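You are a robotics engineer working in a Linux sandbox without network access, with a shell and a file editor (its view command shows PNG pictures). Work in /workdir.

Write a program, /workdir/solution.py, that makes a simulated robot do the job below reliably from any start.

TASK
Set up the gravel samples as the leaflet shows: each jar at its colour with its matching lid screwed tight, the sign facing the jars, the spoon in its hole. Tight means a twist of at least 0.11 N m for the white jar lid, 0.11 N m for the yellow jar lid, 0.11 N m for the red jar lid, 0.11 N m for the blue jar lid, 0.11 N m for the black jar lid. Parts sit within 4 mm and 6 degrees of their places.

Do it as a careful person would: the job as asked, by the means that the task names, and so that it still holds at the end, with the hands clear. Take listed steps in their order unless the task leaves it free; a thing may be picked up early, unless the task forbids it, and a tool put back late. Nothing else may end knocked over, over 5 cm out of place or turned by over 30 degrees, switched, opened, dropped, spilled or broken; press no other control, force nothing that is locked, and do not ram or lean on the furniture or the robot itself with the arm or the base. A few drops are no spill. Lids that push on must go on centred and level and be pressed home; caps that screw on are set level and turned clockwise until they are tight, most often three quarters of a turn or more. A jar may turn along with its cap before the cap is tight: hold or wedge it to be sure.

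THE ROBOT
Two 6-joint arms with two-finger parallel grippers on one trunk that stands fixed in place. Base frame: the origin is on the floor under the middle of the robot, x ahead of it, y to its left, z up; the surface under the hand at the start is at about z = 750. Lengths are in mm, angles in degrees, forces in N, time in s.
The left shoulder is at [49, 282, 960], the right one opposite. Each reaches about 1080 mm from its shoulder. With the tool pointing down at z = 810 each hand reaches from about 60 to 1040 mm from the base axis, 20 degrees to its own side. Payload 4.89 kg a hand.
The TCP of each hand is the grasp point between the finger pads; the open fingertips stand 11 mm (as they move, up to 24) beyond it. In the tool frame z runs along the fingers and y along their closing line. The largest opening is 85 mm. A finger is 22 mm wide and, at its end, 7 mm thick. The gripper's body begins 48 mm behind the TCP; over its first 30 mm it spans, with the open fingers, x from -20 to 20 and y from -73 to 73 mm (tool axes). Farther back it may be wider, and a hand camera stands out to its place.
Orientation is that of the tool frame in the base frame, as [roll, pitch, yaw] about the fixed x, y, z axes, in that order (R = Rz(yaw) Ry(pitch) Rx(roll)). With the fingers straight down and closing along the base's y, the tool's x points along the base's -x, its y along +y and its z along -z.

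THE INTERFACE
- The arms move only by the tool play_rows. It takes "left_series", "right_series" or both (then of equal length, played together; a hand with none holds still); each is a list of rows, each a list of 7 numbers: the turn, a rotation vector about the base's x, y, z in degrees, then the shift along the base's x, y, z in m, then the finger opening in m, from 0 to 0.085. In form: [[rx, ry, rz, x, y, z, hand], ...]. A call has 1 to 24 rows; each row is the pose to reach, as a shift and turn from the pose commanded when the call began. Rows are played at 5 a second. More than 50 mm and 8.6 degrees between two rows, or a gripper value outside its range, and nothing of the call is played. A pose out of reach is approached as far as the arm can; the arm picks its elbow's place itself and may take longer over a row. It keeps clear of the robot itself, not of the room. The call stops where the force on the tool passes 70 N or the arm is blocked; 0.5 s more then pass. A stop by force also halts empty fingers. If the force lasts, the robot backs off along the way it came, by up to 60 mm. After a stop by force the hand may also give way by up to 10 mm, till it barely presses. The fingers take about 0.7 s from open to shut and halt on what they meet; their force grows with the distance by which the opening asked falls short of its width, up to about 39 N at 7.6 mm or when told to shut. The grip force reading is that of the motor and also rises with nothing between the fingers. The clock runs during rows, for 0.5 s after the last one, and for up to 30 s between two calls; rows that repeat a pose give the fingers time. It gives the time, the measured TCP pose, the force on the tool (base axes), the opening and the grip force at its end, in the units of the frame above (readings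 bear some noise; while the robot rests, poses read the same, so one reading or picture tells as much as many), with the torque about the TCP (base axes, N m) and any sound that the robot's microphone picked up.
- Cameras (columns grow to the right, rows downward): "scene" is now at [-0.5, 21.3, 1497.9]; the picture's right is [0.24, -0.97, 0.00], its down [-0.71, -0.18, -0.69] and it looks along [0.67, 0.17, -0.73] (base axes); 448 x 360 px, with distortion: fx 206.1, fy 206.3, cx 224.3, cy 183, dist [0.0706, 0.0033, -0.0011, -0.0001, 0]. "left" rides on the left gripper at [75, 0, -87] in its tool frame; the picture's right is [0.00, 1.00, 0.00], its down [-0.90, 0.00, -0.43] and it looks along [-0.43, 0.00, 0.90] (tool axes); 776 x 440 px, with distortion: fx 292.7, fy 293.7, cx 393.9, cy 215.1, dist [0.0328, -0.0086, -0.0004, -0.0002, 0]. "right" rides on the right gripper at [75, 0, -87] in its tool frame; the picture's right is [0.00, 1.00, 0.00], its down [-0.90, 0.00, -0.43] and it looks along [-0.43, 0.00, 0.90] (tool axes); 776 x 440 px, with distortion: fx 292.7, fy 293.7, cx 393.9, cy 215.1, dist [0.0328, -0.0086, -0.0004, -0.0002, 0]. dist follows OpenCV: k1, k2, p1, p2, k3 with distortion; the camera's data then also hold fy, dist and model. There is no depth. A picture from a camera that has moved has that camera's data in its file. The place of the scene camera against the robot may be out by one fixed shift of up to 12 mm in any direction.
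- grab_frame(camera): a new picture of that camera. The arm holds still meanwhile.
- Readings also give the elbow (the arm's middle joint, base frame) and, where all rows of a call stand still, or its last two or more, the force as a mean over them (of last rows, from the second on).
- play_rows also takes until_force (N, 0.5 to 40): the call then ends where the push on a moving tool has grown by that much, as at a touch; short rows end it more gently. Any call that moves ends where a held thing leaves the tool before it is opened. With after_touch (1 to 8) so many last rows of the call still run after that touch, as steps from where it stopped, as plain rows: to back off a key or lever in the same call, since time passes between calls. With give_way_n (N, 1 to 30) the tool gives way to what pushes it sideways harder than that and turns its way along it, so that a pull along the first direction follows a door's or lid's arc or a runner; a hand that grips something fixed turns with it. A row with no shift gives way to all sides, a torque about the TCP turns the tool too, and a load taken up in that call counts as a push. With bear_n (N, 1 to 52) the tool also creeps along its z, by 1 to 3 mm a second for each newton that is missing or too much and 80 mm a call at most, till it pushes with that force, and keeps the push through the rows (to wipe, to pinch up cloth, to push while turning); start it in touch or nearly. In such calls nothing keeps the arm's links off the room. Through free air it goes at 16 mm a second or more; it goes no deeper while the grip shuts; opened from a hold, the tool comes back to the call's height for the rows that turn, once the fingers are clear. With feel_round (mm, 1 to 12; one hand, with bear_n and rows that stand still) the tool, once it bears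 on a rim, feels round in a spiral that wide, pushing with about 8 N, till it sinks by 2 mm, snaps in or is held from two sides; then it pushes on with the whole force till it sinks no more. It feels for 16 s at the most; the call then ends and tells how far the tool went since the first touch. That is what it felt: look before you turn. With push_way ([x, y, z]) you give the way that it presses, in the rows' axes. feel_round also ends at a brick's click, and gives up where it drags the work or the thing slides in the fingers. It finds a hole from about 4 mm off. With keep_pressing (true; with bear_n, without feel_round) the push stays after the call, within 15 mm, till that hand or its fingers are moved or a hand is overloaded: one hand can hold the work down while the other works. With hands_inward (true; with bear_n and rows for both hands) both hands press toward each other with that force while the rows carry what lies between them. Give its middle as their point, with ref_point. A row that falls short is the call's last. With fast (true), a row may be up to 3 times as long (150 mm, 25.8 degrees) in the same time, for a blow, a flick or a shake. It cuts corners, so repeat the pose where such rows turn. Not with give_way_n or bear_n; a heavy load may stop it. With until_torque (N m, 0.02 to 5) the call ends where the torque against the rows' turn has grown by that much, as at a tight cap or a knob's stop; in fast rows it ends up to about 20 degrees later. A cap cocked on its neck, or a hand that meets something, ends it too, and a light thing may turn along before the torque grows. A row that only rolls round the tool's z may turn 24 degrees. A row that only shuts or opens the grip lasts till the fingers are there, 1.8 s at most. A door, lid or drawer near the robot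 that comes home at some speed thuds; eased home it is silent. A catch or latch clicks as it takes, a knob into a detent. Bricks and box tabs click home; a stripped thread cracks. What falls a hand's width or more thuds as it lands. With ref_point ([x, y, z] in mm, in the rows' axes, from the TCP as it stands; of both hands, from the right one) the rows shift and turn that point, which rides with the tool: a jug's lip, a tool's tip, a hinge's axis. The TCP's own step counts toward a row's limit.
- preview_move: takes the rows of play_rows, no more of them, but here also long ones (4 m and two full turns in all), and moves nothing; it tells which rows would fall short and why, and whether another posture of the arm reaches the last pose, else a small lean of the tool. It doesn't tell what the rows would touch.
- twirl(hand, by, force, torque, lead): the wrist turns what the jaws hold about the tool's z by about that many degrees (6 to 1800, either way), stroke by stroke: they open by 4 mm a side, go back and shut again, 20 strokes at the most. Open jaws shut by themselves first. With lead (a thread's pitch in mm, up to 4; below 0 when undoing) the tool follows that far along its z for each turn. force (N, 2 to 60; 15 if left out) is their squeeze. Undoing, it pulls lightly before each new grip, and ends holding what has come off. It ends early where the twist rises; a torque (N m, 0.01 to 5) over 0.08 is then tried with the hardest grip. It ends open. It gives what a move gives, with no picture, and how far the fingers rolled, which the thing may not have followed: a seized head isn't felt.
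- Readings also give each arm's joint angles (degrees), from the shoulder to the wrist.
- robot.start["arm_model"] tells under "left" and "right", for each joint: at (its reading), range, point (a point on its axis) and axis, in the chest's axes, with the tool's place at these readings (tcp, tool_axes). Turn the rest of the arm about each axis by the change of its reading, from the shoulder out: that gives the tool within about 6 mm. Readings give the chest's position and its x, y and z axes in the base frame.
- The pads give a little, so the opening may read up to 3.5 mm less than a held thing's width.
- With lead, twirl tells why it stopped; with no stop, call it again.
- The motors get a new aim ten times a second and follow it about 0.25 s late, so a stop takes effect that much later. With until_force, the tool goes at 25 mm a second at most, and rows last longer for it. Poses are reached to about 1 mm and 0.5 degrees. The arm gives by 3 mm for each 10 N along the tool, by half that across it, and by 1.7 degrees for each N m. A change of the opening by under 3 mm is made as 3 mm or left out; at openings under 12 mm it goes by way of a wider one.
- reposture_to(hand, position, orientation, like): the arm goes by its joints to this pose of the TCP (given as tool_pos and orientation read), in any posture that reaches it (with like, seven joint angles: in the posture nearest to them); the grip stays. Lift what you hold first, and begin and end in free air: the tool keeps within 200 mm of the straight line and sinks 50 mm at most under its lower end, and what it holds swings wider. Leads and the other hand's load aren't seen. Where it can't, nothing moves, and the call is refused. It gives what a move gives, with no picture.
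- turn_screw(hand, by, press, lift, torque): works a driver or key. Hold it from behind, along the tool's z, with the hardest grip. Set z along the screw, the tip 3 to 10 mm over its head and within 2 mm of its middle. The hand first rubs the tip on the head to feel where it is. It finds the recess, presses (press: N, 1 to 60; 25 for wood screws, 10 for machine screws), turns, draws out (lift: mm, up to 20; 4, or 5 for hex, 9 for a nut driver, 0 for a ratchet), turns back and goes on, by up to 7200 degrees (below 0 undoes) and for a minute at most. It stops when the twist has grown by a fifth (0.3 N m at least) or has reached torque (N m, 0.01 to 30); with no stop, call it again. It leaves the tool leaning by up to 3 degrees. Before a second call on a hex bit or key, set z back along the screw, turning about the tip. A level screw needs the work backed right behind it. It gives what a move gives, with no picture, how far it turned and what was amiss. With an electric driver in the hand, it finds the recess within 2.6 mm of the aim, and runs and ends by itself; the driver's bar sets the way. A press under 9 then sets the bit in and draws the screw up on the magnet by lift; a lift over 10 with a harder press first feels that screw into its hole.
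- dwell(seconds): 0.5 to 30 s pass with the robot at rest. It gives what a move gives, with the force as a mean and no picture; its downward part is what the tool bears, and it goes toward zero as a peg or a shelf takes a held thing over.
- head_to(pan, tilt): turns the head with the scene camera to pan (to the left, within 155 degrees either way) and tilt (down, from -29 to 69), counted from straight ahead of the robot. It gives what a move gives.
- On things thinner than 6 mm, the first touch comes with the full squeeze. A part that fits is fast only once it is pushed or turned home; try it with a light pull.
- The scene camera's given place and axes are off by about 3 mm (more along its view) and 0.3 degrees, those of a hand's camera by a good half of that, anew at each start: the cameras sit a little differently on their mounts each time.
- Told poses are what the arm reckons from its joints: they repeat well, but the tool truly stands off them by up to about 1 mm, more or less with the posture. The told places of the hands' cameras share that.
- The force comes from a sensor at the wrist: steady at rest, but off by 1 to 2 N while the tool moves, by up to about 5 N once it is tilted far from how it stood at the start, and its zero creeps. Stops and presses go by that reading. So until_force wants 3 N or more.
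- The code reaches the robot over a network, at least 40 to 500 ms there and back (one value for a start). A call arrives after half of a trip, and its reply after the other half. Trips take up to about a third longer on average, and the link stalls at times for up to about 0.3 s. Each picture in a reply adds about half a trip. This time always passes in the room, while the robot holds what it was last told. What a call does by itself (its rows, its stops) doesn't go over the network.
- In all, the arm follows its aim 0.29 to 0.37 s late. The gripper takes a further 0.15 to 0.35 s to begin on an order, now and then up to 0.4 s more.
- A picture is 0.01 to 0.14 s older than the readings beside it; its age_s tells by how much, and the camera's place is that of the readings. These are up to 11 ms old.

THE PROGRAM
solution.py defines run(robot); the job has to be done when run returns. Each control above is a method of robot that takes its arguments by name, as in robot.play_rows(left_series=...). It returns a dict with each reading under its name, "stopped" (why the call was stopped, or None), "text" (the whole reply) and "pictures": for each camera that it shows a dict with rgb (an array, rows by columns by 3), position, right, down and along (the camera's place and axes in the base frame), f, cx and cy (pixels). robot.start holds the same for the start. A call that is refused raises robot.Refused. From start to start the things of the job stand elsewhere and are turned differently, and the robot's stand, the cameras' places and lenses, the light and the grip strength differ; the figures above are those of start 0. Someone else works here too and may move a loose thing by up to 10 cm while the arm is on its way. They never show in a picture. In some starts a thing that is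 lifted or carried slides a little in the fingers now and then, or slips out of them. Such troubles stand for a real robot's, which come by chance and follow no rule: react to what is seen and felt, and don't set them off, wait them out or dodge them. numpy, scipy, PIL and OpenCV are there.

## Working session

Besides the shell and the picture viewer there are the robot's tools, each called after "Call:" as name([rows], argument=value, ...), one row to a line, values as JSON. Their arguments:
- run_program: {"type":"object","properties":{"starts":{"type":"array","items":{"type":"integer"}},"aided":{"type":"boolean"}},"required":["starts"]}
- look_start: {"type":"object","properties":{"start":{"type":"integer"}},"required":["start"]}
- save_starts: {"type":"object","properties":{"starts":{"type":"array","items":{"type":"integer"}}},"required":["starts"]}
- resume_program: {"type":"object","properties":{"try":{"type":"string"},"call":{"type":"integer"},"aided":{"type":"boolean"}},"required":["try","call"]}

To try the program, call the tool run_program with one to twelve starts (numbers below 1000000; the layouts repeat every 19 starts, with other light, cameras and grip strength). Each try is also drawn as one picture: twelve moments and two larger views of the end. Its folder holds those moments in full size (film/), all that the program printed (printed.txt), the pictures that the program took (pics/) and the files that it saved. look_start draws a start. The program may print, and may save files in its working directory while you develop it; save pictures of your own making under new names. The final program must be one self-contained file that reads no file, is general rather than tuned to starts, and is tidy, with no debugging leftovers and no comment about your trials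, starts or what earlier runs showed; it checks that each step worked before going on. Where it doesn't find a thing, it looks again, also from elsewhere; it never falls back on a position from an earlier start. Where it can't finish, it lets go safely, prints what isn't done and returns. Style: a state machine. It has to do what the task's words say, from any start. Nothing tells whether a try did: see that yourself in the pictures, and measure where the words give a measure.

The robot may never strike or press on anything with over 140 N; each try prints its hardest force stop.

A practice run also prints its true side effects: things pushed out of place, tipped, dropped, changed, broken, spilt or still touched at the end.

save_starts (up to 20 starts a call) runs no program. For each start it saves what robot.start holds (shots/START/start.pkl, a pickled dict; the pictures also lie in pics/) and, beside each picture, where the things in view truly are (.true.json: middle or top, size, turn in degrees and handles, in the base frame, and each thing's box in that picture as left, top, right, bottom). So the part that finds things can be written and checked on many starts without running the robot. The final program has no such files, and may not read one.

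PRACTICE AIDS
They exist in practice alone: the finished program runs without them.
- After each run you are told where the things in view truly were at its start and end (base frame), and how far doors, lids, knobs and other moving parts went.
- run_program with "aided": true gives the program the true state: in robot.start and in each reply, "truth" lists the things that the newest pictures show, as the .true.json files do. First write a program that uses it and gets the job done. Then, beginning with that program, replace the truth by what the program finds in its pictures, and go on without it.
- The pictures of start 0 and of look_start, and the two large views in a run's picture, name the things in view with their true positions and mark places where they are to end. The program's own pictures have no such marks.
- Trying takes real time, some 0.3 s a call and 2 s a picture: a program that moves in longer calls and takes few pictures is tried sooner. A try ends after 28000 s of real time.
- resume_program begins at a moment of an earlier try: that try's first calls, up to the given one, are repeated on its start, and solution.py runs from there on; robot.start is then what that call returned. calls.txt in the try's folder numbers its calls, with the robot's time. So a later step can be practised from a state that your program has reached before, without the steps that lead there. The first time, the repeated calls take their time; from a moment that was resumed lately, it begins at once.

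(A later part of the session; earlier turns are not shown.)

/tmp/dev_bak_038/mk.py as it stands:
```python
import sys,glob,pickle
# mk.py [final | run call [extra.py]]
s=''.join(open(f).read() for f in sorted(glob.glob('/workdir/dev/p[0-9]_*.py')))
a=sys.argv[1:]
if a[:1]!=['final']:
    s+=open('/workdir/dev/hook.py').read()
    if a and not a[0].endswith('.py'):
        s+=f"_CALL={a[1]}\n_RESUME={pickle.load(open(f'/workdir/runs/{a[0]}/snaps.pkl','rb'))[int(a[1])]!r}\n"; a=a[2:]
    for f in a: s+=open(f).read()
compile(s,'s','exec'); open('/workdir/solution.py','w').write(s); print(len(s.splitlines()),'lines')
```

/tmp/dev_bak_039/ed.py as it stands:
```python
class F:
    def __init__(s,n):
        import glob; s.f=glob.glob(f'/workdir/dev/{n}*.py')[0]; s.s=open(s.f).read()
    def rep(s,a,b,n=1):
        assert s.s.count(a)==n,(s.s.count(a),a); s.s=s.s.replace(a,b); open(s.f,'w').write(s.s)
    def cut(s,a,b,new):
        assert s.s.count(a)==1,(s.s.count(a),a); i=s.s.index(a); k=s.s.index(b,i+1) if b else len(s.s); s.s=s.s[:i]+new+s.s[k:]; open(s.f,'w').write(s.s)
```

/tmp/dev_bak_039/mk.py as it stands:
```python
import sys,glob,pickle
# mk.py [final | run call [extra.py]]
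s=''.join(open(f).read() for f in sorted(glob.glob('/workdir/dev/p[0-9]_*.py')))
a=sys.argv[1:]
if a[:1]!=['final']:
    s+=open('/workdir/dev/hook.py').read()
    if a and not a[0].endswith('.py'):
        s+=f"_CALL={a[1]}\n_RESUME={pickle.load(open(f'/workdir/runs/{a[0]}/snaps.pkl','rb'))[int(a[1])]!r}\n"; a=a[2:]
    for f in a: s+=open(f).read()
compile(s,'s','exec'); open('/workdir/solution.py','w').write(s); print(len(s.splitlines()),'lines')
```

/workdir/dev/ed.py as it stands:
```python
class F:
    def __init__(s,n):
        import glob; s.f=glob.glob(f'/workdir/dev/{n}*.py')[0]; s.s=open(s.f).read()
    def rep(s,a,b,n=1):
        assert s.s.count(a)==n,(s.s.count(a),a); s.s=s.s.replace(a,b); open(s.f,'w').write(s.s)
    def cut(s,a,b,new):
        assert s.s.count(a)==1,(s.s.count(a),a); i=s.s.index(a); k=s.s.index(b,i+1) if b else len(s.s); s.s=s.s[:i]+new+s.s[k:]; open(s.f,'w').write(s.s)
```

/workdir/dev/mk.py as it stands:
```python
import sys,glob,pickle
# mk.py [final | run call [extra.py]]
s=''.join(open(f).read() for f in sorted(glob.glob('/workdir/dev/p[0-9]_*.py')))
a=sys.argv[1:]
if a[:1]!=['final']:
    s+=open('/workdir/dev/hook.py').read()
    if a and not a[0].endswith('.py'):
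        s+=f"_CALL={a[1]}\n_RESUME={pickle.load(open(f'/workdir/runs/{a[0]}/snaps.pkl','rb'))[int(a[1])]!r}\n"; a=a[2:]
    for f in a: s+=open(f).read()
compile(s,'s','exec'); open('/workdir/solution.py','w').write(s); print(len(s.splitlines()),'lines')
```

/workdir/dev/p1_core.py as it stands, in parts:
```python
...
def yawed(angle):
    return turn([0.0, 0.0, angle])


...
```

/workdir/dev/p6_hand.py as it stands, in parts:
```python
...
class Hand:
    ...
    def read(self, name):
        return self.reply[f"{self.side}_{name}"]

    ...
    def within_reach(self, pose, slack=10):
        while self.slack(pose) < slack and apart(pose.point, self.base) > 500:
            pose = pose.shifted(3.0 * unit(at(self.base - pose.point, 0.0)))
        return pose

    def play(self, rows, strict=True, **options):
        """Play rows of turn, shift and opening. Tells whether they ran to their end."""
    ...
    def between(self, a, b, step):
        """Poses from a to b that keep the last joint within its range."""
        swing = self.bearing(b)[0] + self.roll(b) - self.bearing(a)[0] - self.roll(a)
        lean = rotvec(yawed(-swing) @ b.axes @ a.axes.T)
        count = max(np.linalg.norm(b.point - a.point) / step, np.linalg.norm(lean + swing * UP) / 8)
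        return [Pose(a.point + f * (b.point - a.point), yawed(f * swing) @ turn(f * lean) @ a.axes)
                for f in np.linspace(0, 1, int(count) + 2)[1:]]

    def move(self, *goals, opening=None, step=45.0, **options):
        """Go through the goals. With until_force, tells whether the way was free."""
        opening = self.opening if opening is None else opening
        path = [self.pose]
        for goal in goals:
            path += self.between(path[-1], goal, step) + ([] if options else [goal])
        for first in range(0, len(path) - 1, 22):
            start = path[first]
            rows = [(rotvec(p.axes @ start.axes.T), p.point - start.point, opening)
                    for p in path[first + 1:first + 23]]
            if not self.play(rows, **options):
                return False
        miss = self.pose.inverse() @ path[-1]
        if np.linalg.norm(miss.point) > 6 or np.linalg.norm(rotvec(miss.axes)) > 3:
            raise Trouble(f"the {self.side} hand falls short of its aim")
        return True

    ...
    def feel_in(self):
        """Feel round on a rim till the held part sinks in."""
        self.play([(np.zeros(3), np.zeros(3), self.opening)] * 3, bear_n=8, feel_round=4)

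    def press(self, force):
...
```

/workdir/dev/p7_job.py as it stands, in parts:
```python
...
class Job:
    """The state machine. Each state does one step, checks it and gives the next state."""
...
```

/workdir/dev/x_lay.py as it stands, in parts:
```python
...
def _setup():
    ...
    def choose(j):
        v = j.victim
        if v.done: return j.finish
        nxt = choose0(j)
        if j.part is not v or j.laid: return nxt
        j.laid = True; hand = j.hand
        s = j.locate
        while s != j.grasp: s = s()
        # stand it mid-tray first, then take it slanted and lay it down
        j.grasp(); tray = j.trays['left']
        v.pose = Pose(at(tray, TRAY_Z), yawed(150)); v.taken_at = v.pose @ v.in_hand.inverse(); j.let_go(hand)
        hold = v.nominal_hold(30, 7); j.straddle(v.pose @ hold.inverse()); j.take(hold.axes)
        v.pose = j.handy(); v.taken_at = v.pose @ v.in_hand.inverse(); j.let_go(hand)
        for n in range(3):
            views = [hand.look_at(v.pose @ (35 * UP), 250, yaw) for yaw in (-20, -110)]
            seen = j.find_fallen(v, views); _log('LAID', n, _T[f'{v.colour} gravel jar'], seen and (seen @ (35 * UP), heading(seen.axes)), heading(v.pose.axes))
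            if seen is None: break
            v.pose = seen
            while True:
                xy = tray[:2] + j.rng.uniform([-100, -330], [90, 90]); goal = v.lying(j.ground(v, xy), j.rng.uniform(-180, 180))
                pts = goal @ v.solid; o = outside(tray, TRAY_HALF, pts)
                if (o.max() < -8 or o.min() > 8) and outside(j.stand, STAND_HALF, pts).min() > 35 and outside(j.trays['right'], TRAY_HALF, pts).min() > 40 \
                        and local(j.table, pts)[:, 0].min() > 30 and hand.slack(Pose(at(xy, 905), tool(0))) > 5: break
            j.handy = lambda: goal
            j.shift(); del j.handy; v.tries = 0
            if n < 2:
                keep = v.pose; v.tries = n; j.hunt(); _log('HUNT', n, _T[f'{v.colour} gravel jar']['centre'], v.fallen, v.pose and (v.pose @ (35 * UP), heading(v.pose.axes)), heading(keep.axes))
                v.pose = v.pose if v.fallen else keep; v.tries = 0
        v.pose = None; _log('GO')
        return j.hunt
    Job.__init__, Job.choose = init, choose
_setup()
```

```bash
cd /workdir && grep -c "out of reach" runs/02[89]_*/log.txt runs/038_*/log.txt runs/042_*/log.txt | grep -v ':0'; echo; grep -B6 -A3 '^!!' runs/042_start13/log.txt | cut -c1-200; echo; awk '/^== /{printf "%s(%s) ",$2,substr($3,1,3)} /^GO/{printf "GO "}' runs/042_start11/log.txt; echo; grep -H 'FIT .* jar 10 met' runs/042_*/log.txt | awk '$NF>45 && $7<0.7' | cut -c1-190; grep -h MOVED runs/042_*/log.txt | cut -c1-150
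```

```text
runs/042_start4/log.txt:6

  231 t520.7 l 14r [  47.8  -37.5  -32.3  -14.3   -7.1 -102.4   62. ]  > [798.9 348.1 825.2] [-179.8  -60.1   33.9] F [-6.5  0.7 -1.1] M [0.09, -0.59, -0.48] w 62.3 0.1 
  232 t523.6 l 10r [ -0.1   0.   -0.   -0.1   0.2 -45.2  62. ] {'until_force': 5} > [798.9 348.2 780. ] [-179.8  -60.1   33.9] F [-6.   0.3 -0.5] M [0.06, -0.49, -0.41] w 62.3 0.1 
  233 t525.8 l 3r [ 0.  0.  0.  0.  0.  0. 25.]  > [798.8 348.2 780. ] [-179.8  -60.1   33.9] F [-6.2  0.5 -0.7] M [0.06, -0.53, -0.46] w 38.1 33.4 
  234 t527.5 l 4r [ 0.  0.  0.  0.  0. 25. 25.]  > [798.6 349.1 804.3] [-179.8  -60.    33.9] F [-6.1  0.2 -1.8] M [0.08, -0.52, -0.42] w 38.1 34.0 
== carry black jar call 234 t527.5
  235 t529.3 l 22r [ -82.    43.7   43.4  -84.1 -320.4  100.7   25. ]  > [798.3 348.8 928.6] [-179.8  -60.1   33.9] F [-6.3 -0.2 -2. ] M [0.2, -0.65, -0.4] w 25.1 0.0 stopped in row 6 (left hand): the
!!  Trouble the left hand was stopped: stopped in row 6 (left hand): the held thing left the tool; the commanded pose is now the measured one
== recover black jar call 235 t529.3
  236 t532.0 r 9r [ -16.7   37.5  -45.5  -50.3 -303.7   -5.8   85. ]  > [ 540.3 -420.  1003.2] [ 179.9    0.1 -179.9] F [ 0.3  0.2 -0.1] M [-0.03, 0.06, 0.0] w 85.2 0.0 
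  237 t533.8 l 4r [ 0.  0.  0.  0.  0.  1. 25.]  > [798.4 348.9 929.5] [-179.8  -60.1   33.9] F [-5.9  0.7 -1.7] M [0.12, -0.6, -0.45] w 25.1 0.1 

survey(cal) arrange(cal) recover(cal) survey(cal) arrange(cal) arrange(cal) gauge(cal) choose(cal) locate(bla) grasp(bla) carry(bla) align(bla) insert(bla) release(bla) check(bla) choose(bla) locate(red) hunt(red) locate(red) grasp(red) carry(red) align(red) insert(red) release(red) check(red) choose(red) locate(yel) grasp(yel) carry(yel) recover(yel) hunt(yel) locate(yel) grasp(yel) carry(yel) align(yel) insert(yel) release(yel) check(yel) choose(yel) locate(whi) grasp(whi) carry(whi) recover(whi) hunt(whi) check(whi) hunt(whi) choose(whi) locate(blu) grasp(blu) shift(blu) hunt(blu) shift(blu) hunt(blu) shift(blu) GO hunt(blu) choose(blu) locate(whi) rescue(whi) shift(whi) rescue(whi) carry(whi) align(whi) insert(whi) release(whi) check(whi) choose(whi) locate(blu) rescue(blu) shift(blu) rescue(blu) carry(blu) align(blu) insert(blu) release(blu) check(blu) choose(blu) finish(blu) 
runs/042_start10/log.txt:   FIT blue jar 10 met 0.47 [743.7 181.5 770. ] d [ 1.  -0.7  5.6] [1.  0.1 0. ] err [-127.3  147.5    1. ] tilt 90
runs/042_start11/log.txt:   FIT white jar 10 met 0.32 [810.4 478.2 768.3] d [-0.7  2.2 56. ] [177.3   0.    0. ] err [-163.6  215.2   -5.7] tilt 104
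runs/042_start11/log.txt:   FIT white jar 10 met 0.62 [976.7 263.2 772.1] d [ 3.3 -1.4 57.6] [-178.8   -0.     0.3] err [ 2.7  0.2 -1.9] tilt 104
runs/042_start11/log.txt:   FIT white jar 10 met 0.66 [977.1 262.9 771.4] d [ 2.6 -1.6 57.5] [-179.1   -0.     0.4] err [ 3.1 -0.1 -2.6] tilt 104
runs/042_start11/log.txt:   FIT white jar 10 met 0.42 [810.4 469.8 769.5] d [ 0.5 -0.3 63.7] [175.1   0.    0. ] err [-163.6  206.8   -4.5] tilt 104
runs/042_start11/log.txt:   FIT white jar 10 met 0.68 [977.  262.9 771.6] d [ 2.7 -3.8 57.3] [-173.9   -0.     0.4] err [ 3.  -0.1 -2.4] tilt 104
runs/042_start11/log.txt:   FIT white jar 10 met 0.59 [977.  263.8 770.2] d [ 1.5 -0.  57.1] [179.8  -0.   -0.6] err [ 3.   0.8 -3.8] tilt 104
runs/042_start13/log.txt:   FIT black jar 10 met 0.54 [843.1  80.6 770.3] d [ 1.3 -4.1 70.6] [-176.3   -0.     0.1] err [-1.9 -0.4  1.3] tilt 90
runs/042_start13/log.txt:   FIT black jar 10 met 0.29 [678.7 327.9 769.5] d [ 0.5 -1.3 58.5] [178.5   0.    0. ] err [-166.3  246.9    0.5] tilt 90
runs/042_start13/log.txt:   FIT black jar 10 met 0.67 [843.5  99.9 770.9] d [  1.8 -11.    3.3] [-12.8   0.1  -0. ] err [-1.5 18.9  1.9] tilt 90
runs/042_start7/log.txt:   FIT white jar 10 met 0.58 [809.5  72.5 763. ] d [-5.9 -6.  60.8] [177.7  -0.   -0.4] err [ 0.5  4.5 -6. ] tilt 90
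   MOVED wooden sample stand [849.0, -49.0, 764.0] -> [848.0, -49.0, 794.0] 94.0 -> 94.0 tilt 0
   MOVED wooden sample stand [848.0, -49.0, 794.0] -> [724.0, -68.0, 794.0] 94.0 -> -154.0 tilt 0
   MOVED wooden sample stand [724.0, -68.0, 794.0] -> [723.0, -61.0, 794.0] -154.0 -> -90.0 tilt 0
   MOVED wooden sample stand [723.0, -61.0, 794.0] -> [723.0, -60.0, 764.0] -90.0 -> -90.0 tilt 0
   MOVED wooden sample stand [834.0, 39.0, 764.0] -> [833.0, 39.0, 794.0] 159.0 -> 159.0 tilt 0
   MOVED wooden sample stand [833.0, 39.0, 794.0] -> [727.0, 33.0, 794.0] 159.0 -> -90.0 tilt 1
   MOVED wooden sample stand [727.0, 33.0, 794.0] -> [721.0, 33.0, 794.0] -90.0 -> -90.0 tilt 0
   MOVED wooden sample stand [721.0, 33.0, 794.0] -> [721.0, 34.0, 764.0] -90.0 -> -90.0 tilt 0
   MOVED wooden sample stand [849.0, 40.0, 764.0] -> [849.0, 40.0, 793.0] -2.0 -> -2.0 tilt 1
   MOVED wooden sample stand [849.0, 40.0, 793.0] -> [797.0, 46.0, 764.0] -2.0 -> -2.0 tilt 0
   MOVED wooden sample stand [797.0, 46.0, 764.0] -> [796.0, 46.0, 794.0] -2.0 -> -2.0 tilt 0
   MOVED wooden sample stand [796.0, 46.0, 794.0] -> [791.0, 47.0, 794.0] -2.0 -> -139.0 tilt 0
   MOVED wooden sample stand [791.0, 47.0, 794.0] -> [788.0, 62.0, 794.0] -139.0 -> -138.0 tilt 0
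   MOVED wooden sample stand [788.0, 62.0, 794.0] -> [788.0, 63.0, 764.0] -138.0 -> -138.0 tilt 0
   MOVED blue gravel jar [854.0, 297.0, 773.0] -> [885.0, 322.0, 773.0] -142.0 -> -142.0 tilt 90
   MOVED blue gravel jar [885.0, 322.0, 773.0] -> [903.0, 336.0, 773.0] -142.0 -> 38.0 tilt 90
   MOVED wooden sample stand [788.0, 63.0, 764.0] -> [773.0, 49.0, 764.0] -138.0 -> -138.0 tilt 0
   MOVED white gravel jar [856.0, 130.0, 793.0] -> [842.0, 117.0, 793.0] 113.0 -> 113.0 tilt 0
   MOVED yellow gravel jar [820.0, 99.0, 793.0] -> [806.0, 86.0, 793.0] -138.0 -> -138.0 tilt 0
   MOVED red gravel jar [785.0, 66.0, 793.0] -> [770.0, 53.0, 793.0] -173.0 -> -173.0 tilt 0
   MOVED black gravel jar [713.0, 4.0, 793.0] -> [698.0, -10.0, 793.0] -138.0 -> -138.0 tilt 0
   MOVED wooden sample stand [799.0, 5.0, 764.0] -> [799.0, 5.0, 795.0] -25.0 -> -26.0 tilt 0
   MOVED wooden sample stand [799.0, 5.0, 795.0] -> [669.0, -37.0, 794.0] -26.0 -> -90.0 tilt 0
   MOVED wooden sample stand [669.0, -37.0, 794.0] -> [669.0, -37.0, 764.0] -90.0 -> -90.0 tilt 0
   MOVED wooden sample stand [842.0, 118.0, 764.0] -> [845.0, 117.0, 764.0] 149.0 -> 149.0 tilt 0
   MOVED wooden sample stand [845.0, 117.0, 764.0] -> [844.0, 117.0, 794.0] 149.0 -> 149.0 tilt 1
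   MOVED wooden sample stand [844.0, 117.0, 794.0] -> [726.0, 117.0, 794.0] 149.0 -> -105.0 tilt 0
   MOVED wooden sample stand [726.0, 117.0, 794.0] -> [720.0, 118.0, 793.0] -105.0 -> -90.0 tilt 0
   MOVED wooden sample stand [720.0, 118.0, 793.0] -> [720.0, 119.0, 764.0] -90.0 -> -90.0 tilt 0
   MOVED wooden sample stand [781.0, -3.0, 764.0] -> [766.0, -70.0, 764.0] 180.0 -> 180.0 tilt 0
   MOVED wooden sample stand [766.0, -70.0, 764.0] -> [762.0, -89.0, 764.0] 180.0 -> 180.0 tilt 0
   MOVED wooden sample stand [761.0, -89.0, 764.0] -> [761.0, -88.0, 793.0] 180.0 -> 180.0 tilt 0
   MOVED wooden sample stand [761.0, -88.0, 793.0] -> [669.0, -47.0, 794.0] 180.0 -> -91.0 tilt 0
   MOVED wooden sample stand [669.0, -47.0, 794.0] -> [669.0, -48.0, 764.0] -91.0 -> -90.0 tilt 0
   MOVED wooden sample stand [895.0, -15.0, 764.0] -> [896.0, -14.0, 793.0] 111.0 -> 111.0 tilt 0
   MOVED wooden sample stand [896.0, -14.0, 793.0] -> [724.0, -28.0, 794.0] 111.0 -> -162.0 tilt 1
   MOVED wooden sample stand [724.0, -28.0, 794.0] -> [722.0, -21.0, 794.0] -162.0 -> -91.0 tilt 0
   MOVED wooden sample stand [722.0, -21.0, 794.0] -> [722.0, -21.0, 764.0] -91.0 -> -90.0 tilt 0
   MOVED wooden sample stand [888.0, 107.0, 764.0] -> [888.0, 107.0, 794.0] 119.0 -> 119.0 tilt 1
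   MOVED wooden sample stand [888.0, 107.0, 794.0] -> [776.0, 92.0, 794.0] 119.0 -> -129.0 tilt 1
   MOVED wooden sample stand [776.0, 92.0, 794.0] -> [771.0, 97.0, 793.0] -129.0 -> -90.0 tilt 1
   MOVED wooden sample stand [771.0, 97.0, 793.0] -> [771.0, 97.0, 764.0] -90.0 -> -89.0 tilt 0
   MOVED wooden sample stand [782.0, -16.0, 764.0] -> [783.0, -17.0, 794.0] 153.0 -> 153.0 tilt 0
   MOVED wooden sample stand [783.0, -17.0, 794.0] -> [676.0, -36.0, 795.0] 153.0 -> -90.0 tilt 1
   MOVED wooden sample stand [676.0, -36.0, 795.0] -> [669.0, -36.0, 794.0] -90.0 -> -90.0 tilt 1
   MOVED wooden sample stand [669.0, -36.0, 794.0] -> [669.0, -36.0, 764.0] -90.0 -> -90.0 tilt 0
   MOVED wooden sample stand [775.0, 114.0, 764.0] -> [775.0, 113.0, 794.0] 29.0 -> 29.0 tilt 0
   MOVED wooden sample stand [775.0, 113.0, 794.0] -> [674.0, 133.0, 795.0] 29.0 -> -90.0 tilt 0
   MOVED wooden sample stand [674.0, 133.0, 795.0] -> [669.0, 132.0, 795.0] -90.0 -> -90.0 tilt 0
   MOVED wooden sample stand [669.0, 132.0, 795.0] -> [668.0, 132.0, 764.0] -90.0 -> -90.0 tilt 0
   MOVED wooden sample stand [670.0, 133.0, 764.0] -> [670.0, 130.0, 764.0] -92.0 -> -92.0 tilt 0
   MOVED yellow gravel jar [666.0, 182.0, 793.0] -> [665.0, 178.0, 793.0] -92.0 -> -92.0 tilt 0
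   MOVED red gravel jar [664.0, 132.0, 793.0] -> [664.0, 129.0, 793.0] -90.0 -> -90.0 tilt 0
   MOVED blue gravel jar [663.0, 85.0, 793.0] -> [663.0, 81.0, 793.0] -92.0 -> -91.0 tilt 0
   MOVED black gravel jar [661.0, 37.0, 793.0] -> [661.0, 34.0, 793.0] -92.0 -> -92.0 tilt 0
   MOVED wooden sample stand [789.0, 150.0, 764.0] -> [789.0, 150.0, 795.0] -68.0 -> -68.0 tilt 0
   MOVED wooden sample stand [789.0, 150.0, 795.0] -> [670.0, 136.0, 794.0] -68.0 -> -90.0 tilt 0
   MOVED wooden sample stand [670.0, 136.0, 794.0] -> [671.0, 136.0, 764.0] -90.0 -> -90.0 tilt 0
```

```bash
cd /workdir && grep -B14 -A1 'MOVED wooden sample stand \[788.0, 63.0, 764.0\]' runs/042_start11/log.txt | cut -c1-210; echo; grep -B7 -A1 'MOVED wooden sample stand \[670.0, 133.0, 764.0\]' runs/042_start7/log.txt | cut -c1-210; grep -h "^LAID\|^HUNT" runs/042_start11/log.txt runs/042_start7/log.txt | cut -c1-120
```

```text
== carry blue jar call 304 t748.3
  305 t753.4 l 21r [ -52.    73.5    9.6  -44.8 -252.3   99.5   25. ]  > [753.3  39.2 904.7] [179.7  30.   41.2] F [-0.7 -1.5 -0.5] M [0.19, -0.04, -0.05] w 38.0 32.7 
== align blue jar call 305 t753.4
  306 t755.2 r 4r [ -0.2   0.2 -24.  -30.9  70.2  -0.2  85. ]  > [ 566.1   -2.7 1008.4] [ 179.7   40.  -168.4] F [0.5 0.8 0.6] M [-0.14, 0.13, -0.05] w 85.1 0.0 
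  307 look left
  308 look right
   STAND met 0.95 [ 789.2   63.7 -138.3] err [ 1.2  0.7 -0.3]
   STAND met 0.86 [ 787.8   62.6 -138.4] err [-0.2 -0.4 -0.4]
   FIT blue jar 1 met 0.97 [746.8  35.2 879.7] d [-0.5  0.5 -1.3] [-0.  0.  0.] err [-1.2  0.2 -0.3] tilt 1
== insert blue jar call 308 t755.2
  309 t759.9 l 12r [  0.2   0.2   0.2   1.1   0.  -53.7  25. ] {'until_force': 5} > [754.3  39.5 851.2] [-179.9   29.7   41.9] F [-0.6 -1.6 -0.6] M [0.18, -0.03, -0.05] w 38.0 32.4 
  310 t761.3 l 2r [ 0.   0.   0.  -0.  -0.4  0.  25. ]  > [754.4  39.6 851.2] [-179.9   29.7   41.9] F [-0.6 -1.4 -0.4] M [0.16, -0.04, -0.04] w 38.0 33.2 
  311 t762.7 l 2r [ 0.   0.   0.  -0.1 -0.5  0.  25. ]  > [754.2  38.5 850.7] [-179.9   29.7   41.9] F [-0.4 -0.9 -0.7] M [0.08, 0.01, -0.04] w 38.0 33.1 
  312 t765.6 l 20r [  0.   0.   0.   0.   0. -39.  25.] {'until_force': 4} > [754.1  38.7 835.9] [-179.8   29.6   42. ] F [-1.3 -0.7  0.1] M [0.22, -0.03, -0.05] w 38.0 33.0 stopped in row 10 (left hand): TOUCH
   MOVED wooden sample stand [788.0, 63.0, 764.0] -> [773.0, 49.0, 764.0] -138.0 -> -138.0 tilt 0
   MOVED white gravel jar [856.0, 130.0, 793.0] -> [842.0, 117.0, 793.0] 113.0 -> 113.0 tilt 0

  206 look right
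   STAND met 0.94 [669.8 133.4 -91.5] err [-0.2  0.4  0.5]
   STAND met 0.88 [669.5 132.9 -91.6] err [-0.5 -0.1  0.4]
   FIT white jar 1 met 0.91 [666.  228.1 880.3] d [-1.4 -0.2 -0.4] [-0.   0.1  0. ] err [-1.   1.1 -0.7] tilt 3
== insert white jar call 206 t430.4
  207 t433.8 l 12r [ -0.    0.1  -0.2   0.3   1.  -54.3  25. ] {'until_force': 5} > [667.2 236.6 850.7] [179.9  29.9  88.6] F [-2.3  1.2 -2.9] M [-0.26, -0.3, 0.16] w 37.2 42.2 
  208 t436.4 l 20r [  0.   0.   0.   0.   0. -39.  25.] {'until_force': 4} > [668.  237.2 835.6] [179.9  29.8  88.1] F [-2.4  1.9 -1.7] M [-0.21, -0.3, 0.17] w 37.2 42.6 stopped in row 10 (left hand): TOUCH; th
   MOVED wooden sample stand [670.0, 133.0, 764.0] -> [670.0, 130.0, 764.0] -92.0 -> -92.0 tilt 0
   MOVED yellow gravel jar [666.0, 182.0, 793.0] -> [665.0, 178.0, 793.0] -92.0 -> -92.0 tilt 0
LAID 0 {'name': 'blue gravel jar', 'centre': [828.0, 288.0, 773.0], 'size': [38.0, 38.0, 70.0], 'yaw': 118.0, 'tilt': 90
HUNT 0 [793.0, 328.0, 773.0] True (array([791.8, 327.8, 773. ]), np.float64(-68.18868530255104)) -68.05212968483825
LAID 1 {'name': 'blue gravel jar', 'centre': [793.0, 328.0, 773.0], 'size': [38.0, 38.0, 70.0], 'yaw': 22.0, 'tilt': 90,
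HUNT 1 [797.0, 251.0, 773.0] True (array([795.4, 251.6, 773. ]), np.float64(155.1199046875735)) 155.64378245017866
LAID 2 {'name': 'blue gravel jar', 'centre': [797.0, 251.0, 773.0], 'size': [38.0, 38.0, 70.0], 'yaw': -114.0, 'tilt': 9
LAID 0 {'name': 'white gravel jar', 'centre': [783.0, 392.0, 773.0], 'size': [38.0, 38.0, 70.0], 'yaw': 126.0, 'tilt': 9
HUNT 0 [809.0, 68.0, 769.0] True (array([809.5,  72.5, 769. ]), np.float64(-164.3047684727697)) -175.25044983174914
LAID 1 {'name': 'white gravel jar', 'centre': [809.0, 68.0, 769.0], 'size': [38.0, 38.0, 70.0], 'yaw': -85.0, 'tilt': 90
```

```bash
cd /workdir && grep -A12 'MOVED wooden sample stand \[788.0, 63.0, 764.0\]' runs/042_start11/log.txt | grep -v MOVED | cut -c1-420; echo; grep -A9 'MOVED wooden sample stand \[670.0, 133.0, 764.0\]' runs/042_start7/log.txt | grep -v MOVED| cut -c1-420; echo; grep -H feel_round runs/02[089]_*/log.txt runs/022_*/log.txt runs/038_*/log.txt runs/042_*/log.txt | sed 's/{.*}//; s/\/log.txt//' | cut -c1-330
```

```text
  313 t783.2 l 3r [ 0.  0.  0.  0.  0.  0. 25.] {'bear_n': 8, 'feel_round': 4} > [737.4  26.9 817.7] [179.8  29.7  42.2] F [ 5.  -3.6  7. ] M [0.04, -0.09, 0.01] w 38.0 32.6 the left tool went since the first touch: [-9.4, -5.3, -0.1]
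== release blue jar call 313 t783.2
  314 t784.6 l 2r [ 0.   0.   0.   0.   0.   2.3 25. ]  > [737.   27.  817.7] [179.9  29.7  42.2] F [ 4.  -3.   3.2] M [0.06, -0.12, -0.01] w 38.0 32.8 
  315 t786.9 l 3r [ 0.   0.   0.   0.   0.   0.  50.6]  > [737.   27.  817.7] [179.9  29.6  42.2] F [-0.7 -1.2  0.4] M [0.14, -0.03, -0.03] w 50.7 0.1 
  316 t789.5 l 8r [ 0.   0.   0.   0.   0.  80.  50.6]  > [734.9  28.2 895.6] [-179.7   30.    42.4] F [-0.6 -2.   0.1] M [0.21, 0.0, -0.08] w 50.7 0.1 
== check blue jar call 316 t789.5
  317 t791.5 r 5r [ -0.2  -0.1  24.2  18.4 -80.8  12.   85. ]  > [ 584.   -83.8 1020.6] [-179.9   40.2 -144. ] F [0.5 1.4 0.5] M [-0.23, 0.13, -0.07] w 85.1 0.0 
  318 look right

  209 t443.6 l 3r [ 0.  0.  0.  0.  0.  0. 25.] {'bear_n': 8, 'feel_round': 4} > [665.5 231.5 817.6] [179.9  26.1  88.1] F [-2.1  1.8 -1.1] M [-0.14, -0.31, 0.13] w 37.2 42.3 the left tool went since the first touch: [-2.0, -5.5, -18.1] stopped in row 3 (left hand): it sank and bears again, or is held from two sides; the commanded pose is now the measured one
== release white jar call 209 t443.6
  210 t445.4 l 3r [ 0.   0.   0.   0.   0.   0.  50.6]  > [665.5 231.5 817.6] [179.9  26.1  88.1] F [-1.9  0.9 -1.5] M [-0.18, -0.24, 0.1] w 50.4 0.1 
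  211 t447.7 l 8r [ 0.   0.   0.   0.   0.  80.  50.6]  > [665.8 231.5 897.2] [179.9  26.1  88.1] F [-1.8  0.3 -2. ] M [-0.14, -0.23, 0.07] w 50.4 0.0 
== check white jar call 211 t447.7

runs/029_start55:  135 t285.7 l 3r [ 0.  0.  0.  0.  0.  0. 25.]  > [613.6   4.2 816.5] [179.6   0.   90.7] F [0.  0.5 0.5] M [-0.05, 0.05, 0.01] w 38.0 40.5 the left tool went since the first touch: [1.9, 1.0, -19.9] stopped in row 3 (left hand): it sank and bears again, or is held from two sides; the commanded pose is now the 
runs/029_start59:  100 t247.9 l 3r [ 0.  0.  0.  0.  0.  0. 25.]  > [660.3 -50.1 817. ] [179.5   0.3  89.8] F [ 3.9 -2.   7.1] M [-0.16, 0.01, 0.07] w 38.1 29.2 the left tool went since the first touch: [-0.4, -0.1, -0.1]
runs/029_start61:  128 t280.6 l 3r [ 0.  0.  0.  0.  0.  0. 25.]  > [762.5 194.2 839.5] [178.6   5.7  90.2] F [-0.3  0.7  0.7] M [-0.02, -0.07, 0.04] w 35.3 41.5 the left tool went since the first touch: [1.0, -1.3, -17.9] stopped in row 3 (left hand): it sank and bears again, or is held from two sides; the commanded pose is now
runs/022_start32:  115 t252.4 l 3r [ 0.  0.  0.  0.  0.  0. 25.]  > [716.3 169.1 817.2] [-179.9    0.    89.6] F [ 2.  -0.4  8.8] M [0.0, 0.12, 0.0] w 38.1 30.7 the left tool went since the first touch: [-0.1, -0.2, -0.2]
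runs/022_start34:  92 t257.3 l 3r [ 0.  0.  0.  0.  0.  0. 25.]  > [770.5  45.3 817. ] [179.4  -0.4  41.1] F [ 4.3 -1.3  6.6] M [-0.04, -0.08, -0.06] w 38.0 28.9 the left tool went since the first touch: [-0.3, 0.1, 0.0]
runs/042_start11:  313 t783.2 l 3r [ 0.  0.  0.  0.  0.  0. 25.]  > [737.4  26.9 817.7] [179.8  29.7  42.2] F [ 5.  -3.6  7. ] M [0.04, -0.09, 0.01] w 38.0 32.6 the left tool went since the first touch: [-9.4, -5.3, -0.1]
runs/042_start7:  95 t208.4 l 3r [ 0.  0.  0.  0.  0.  0. 25.]  > [663.8 132.1 817. ] [179.9  -0.2  90.6] F [0.2 3.5 4.4] M [-0.03, 0.07, -0.04] w 37.9 42.5 the left tool went since the first touch: [0.2, -0.4, 0.0]
runs/042_start7:  209 t443.6 l 3r [ 0.  0.  0.  0.  0.  0. 25.]  > [665.5 231.5 817.6] [179.9  26.1  88.1] F [-2.1  1.8 -1.1] M [-0.14, -0.31, 0.13] w 37.2 42.3 the left tool went since the first touch: [-2.0, -5.5, -18.1] stopped in row 3 (left hand): it sank and bears again, or is held from two sides; the commanded pose is now
```

```bash
cd /workdir && python3 - <<'E'
exec(open('dev/ed.py').read())
f=F('p6')
f.rep('''            path += self.between(path[-1], goal, step) + ([] if options else [goal])
''','''            path += [self.within_reach(pose, 0) for pose in self.between(path[-1], goal, step)[:-1]]
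            path += [goal] if options else [goal, goal]
''')
f.rep('''        self.play([(np.zeros(3), np.zeros(3), self.opening)] * 3, bear_n=8, feel_round=4)
''','''        self.play([(np.zeros(3), np.zeros(3), self.opening)] * 3, bear_n=8, feel_round=4, push_way=[0, 0, -1])
''')
s=open('dev/x_lay.py').read()
s=s.replace("    Job.__init__, Job.choose = init, choose\n","""    insert0 = Job.insert
    def insert(j):
        if j.part.tries < 2:
            a = j.rng.uniform(0, 360); j.part.aim = j.part.aim + 2.2 * yawed(a)[:, 0]
        return insert0(j)
    Job.__init__, Job.choose, Job.insert = init, choose, insert
""").replace("for n in range(3):","for n in range(2):").replace("if n < 2:","if n < 1:")
open('dev/x_lay.py','w').write(s)
E
awk 'length>110' dev/p[0-9]_*.py; python3 dev/mk.py dev/x_lay.py
```

```text
1698 lines
```

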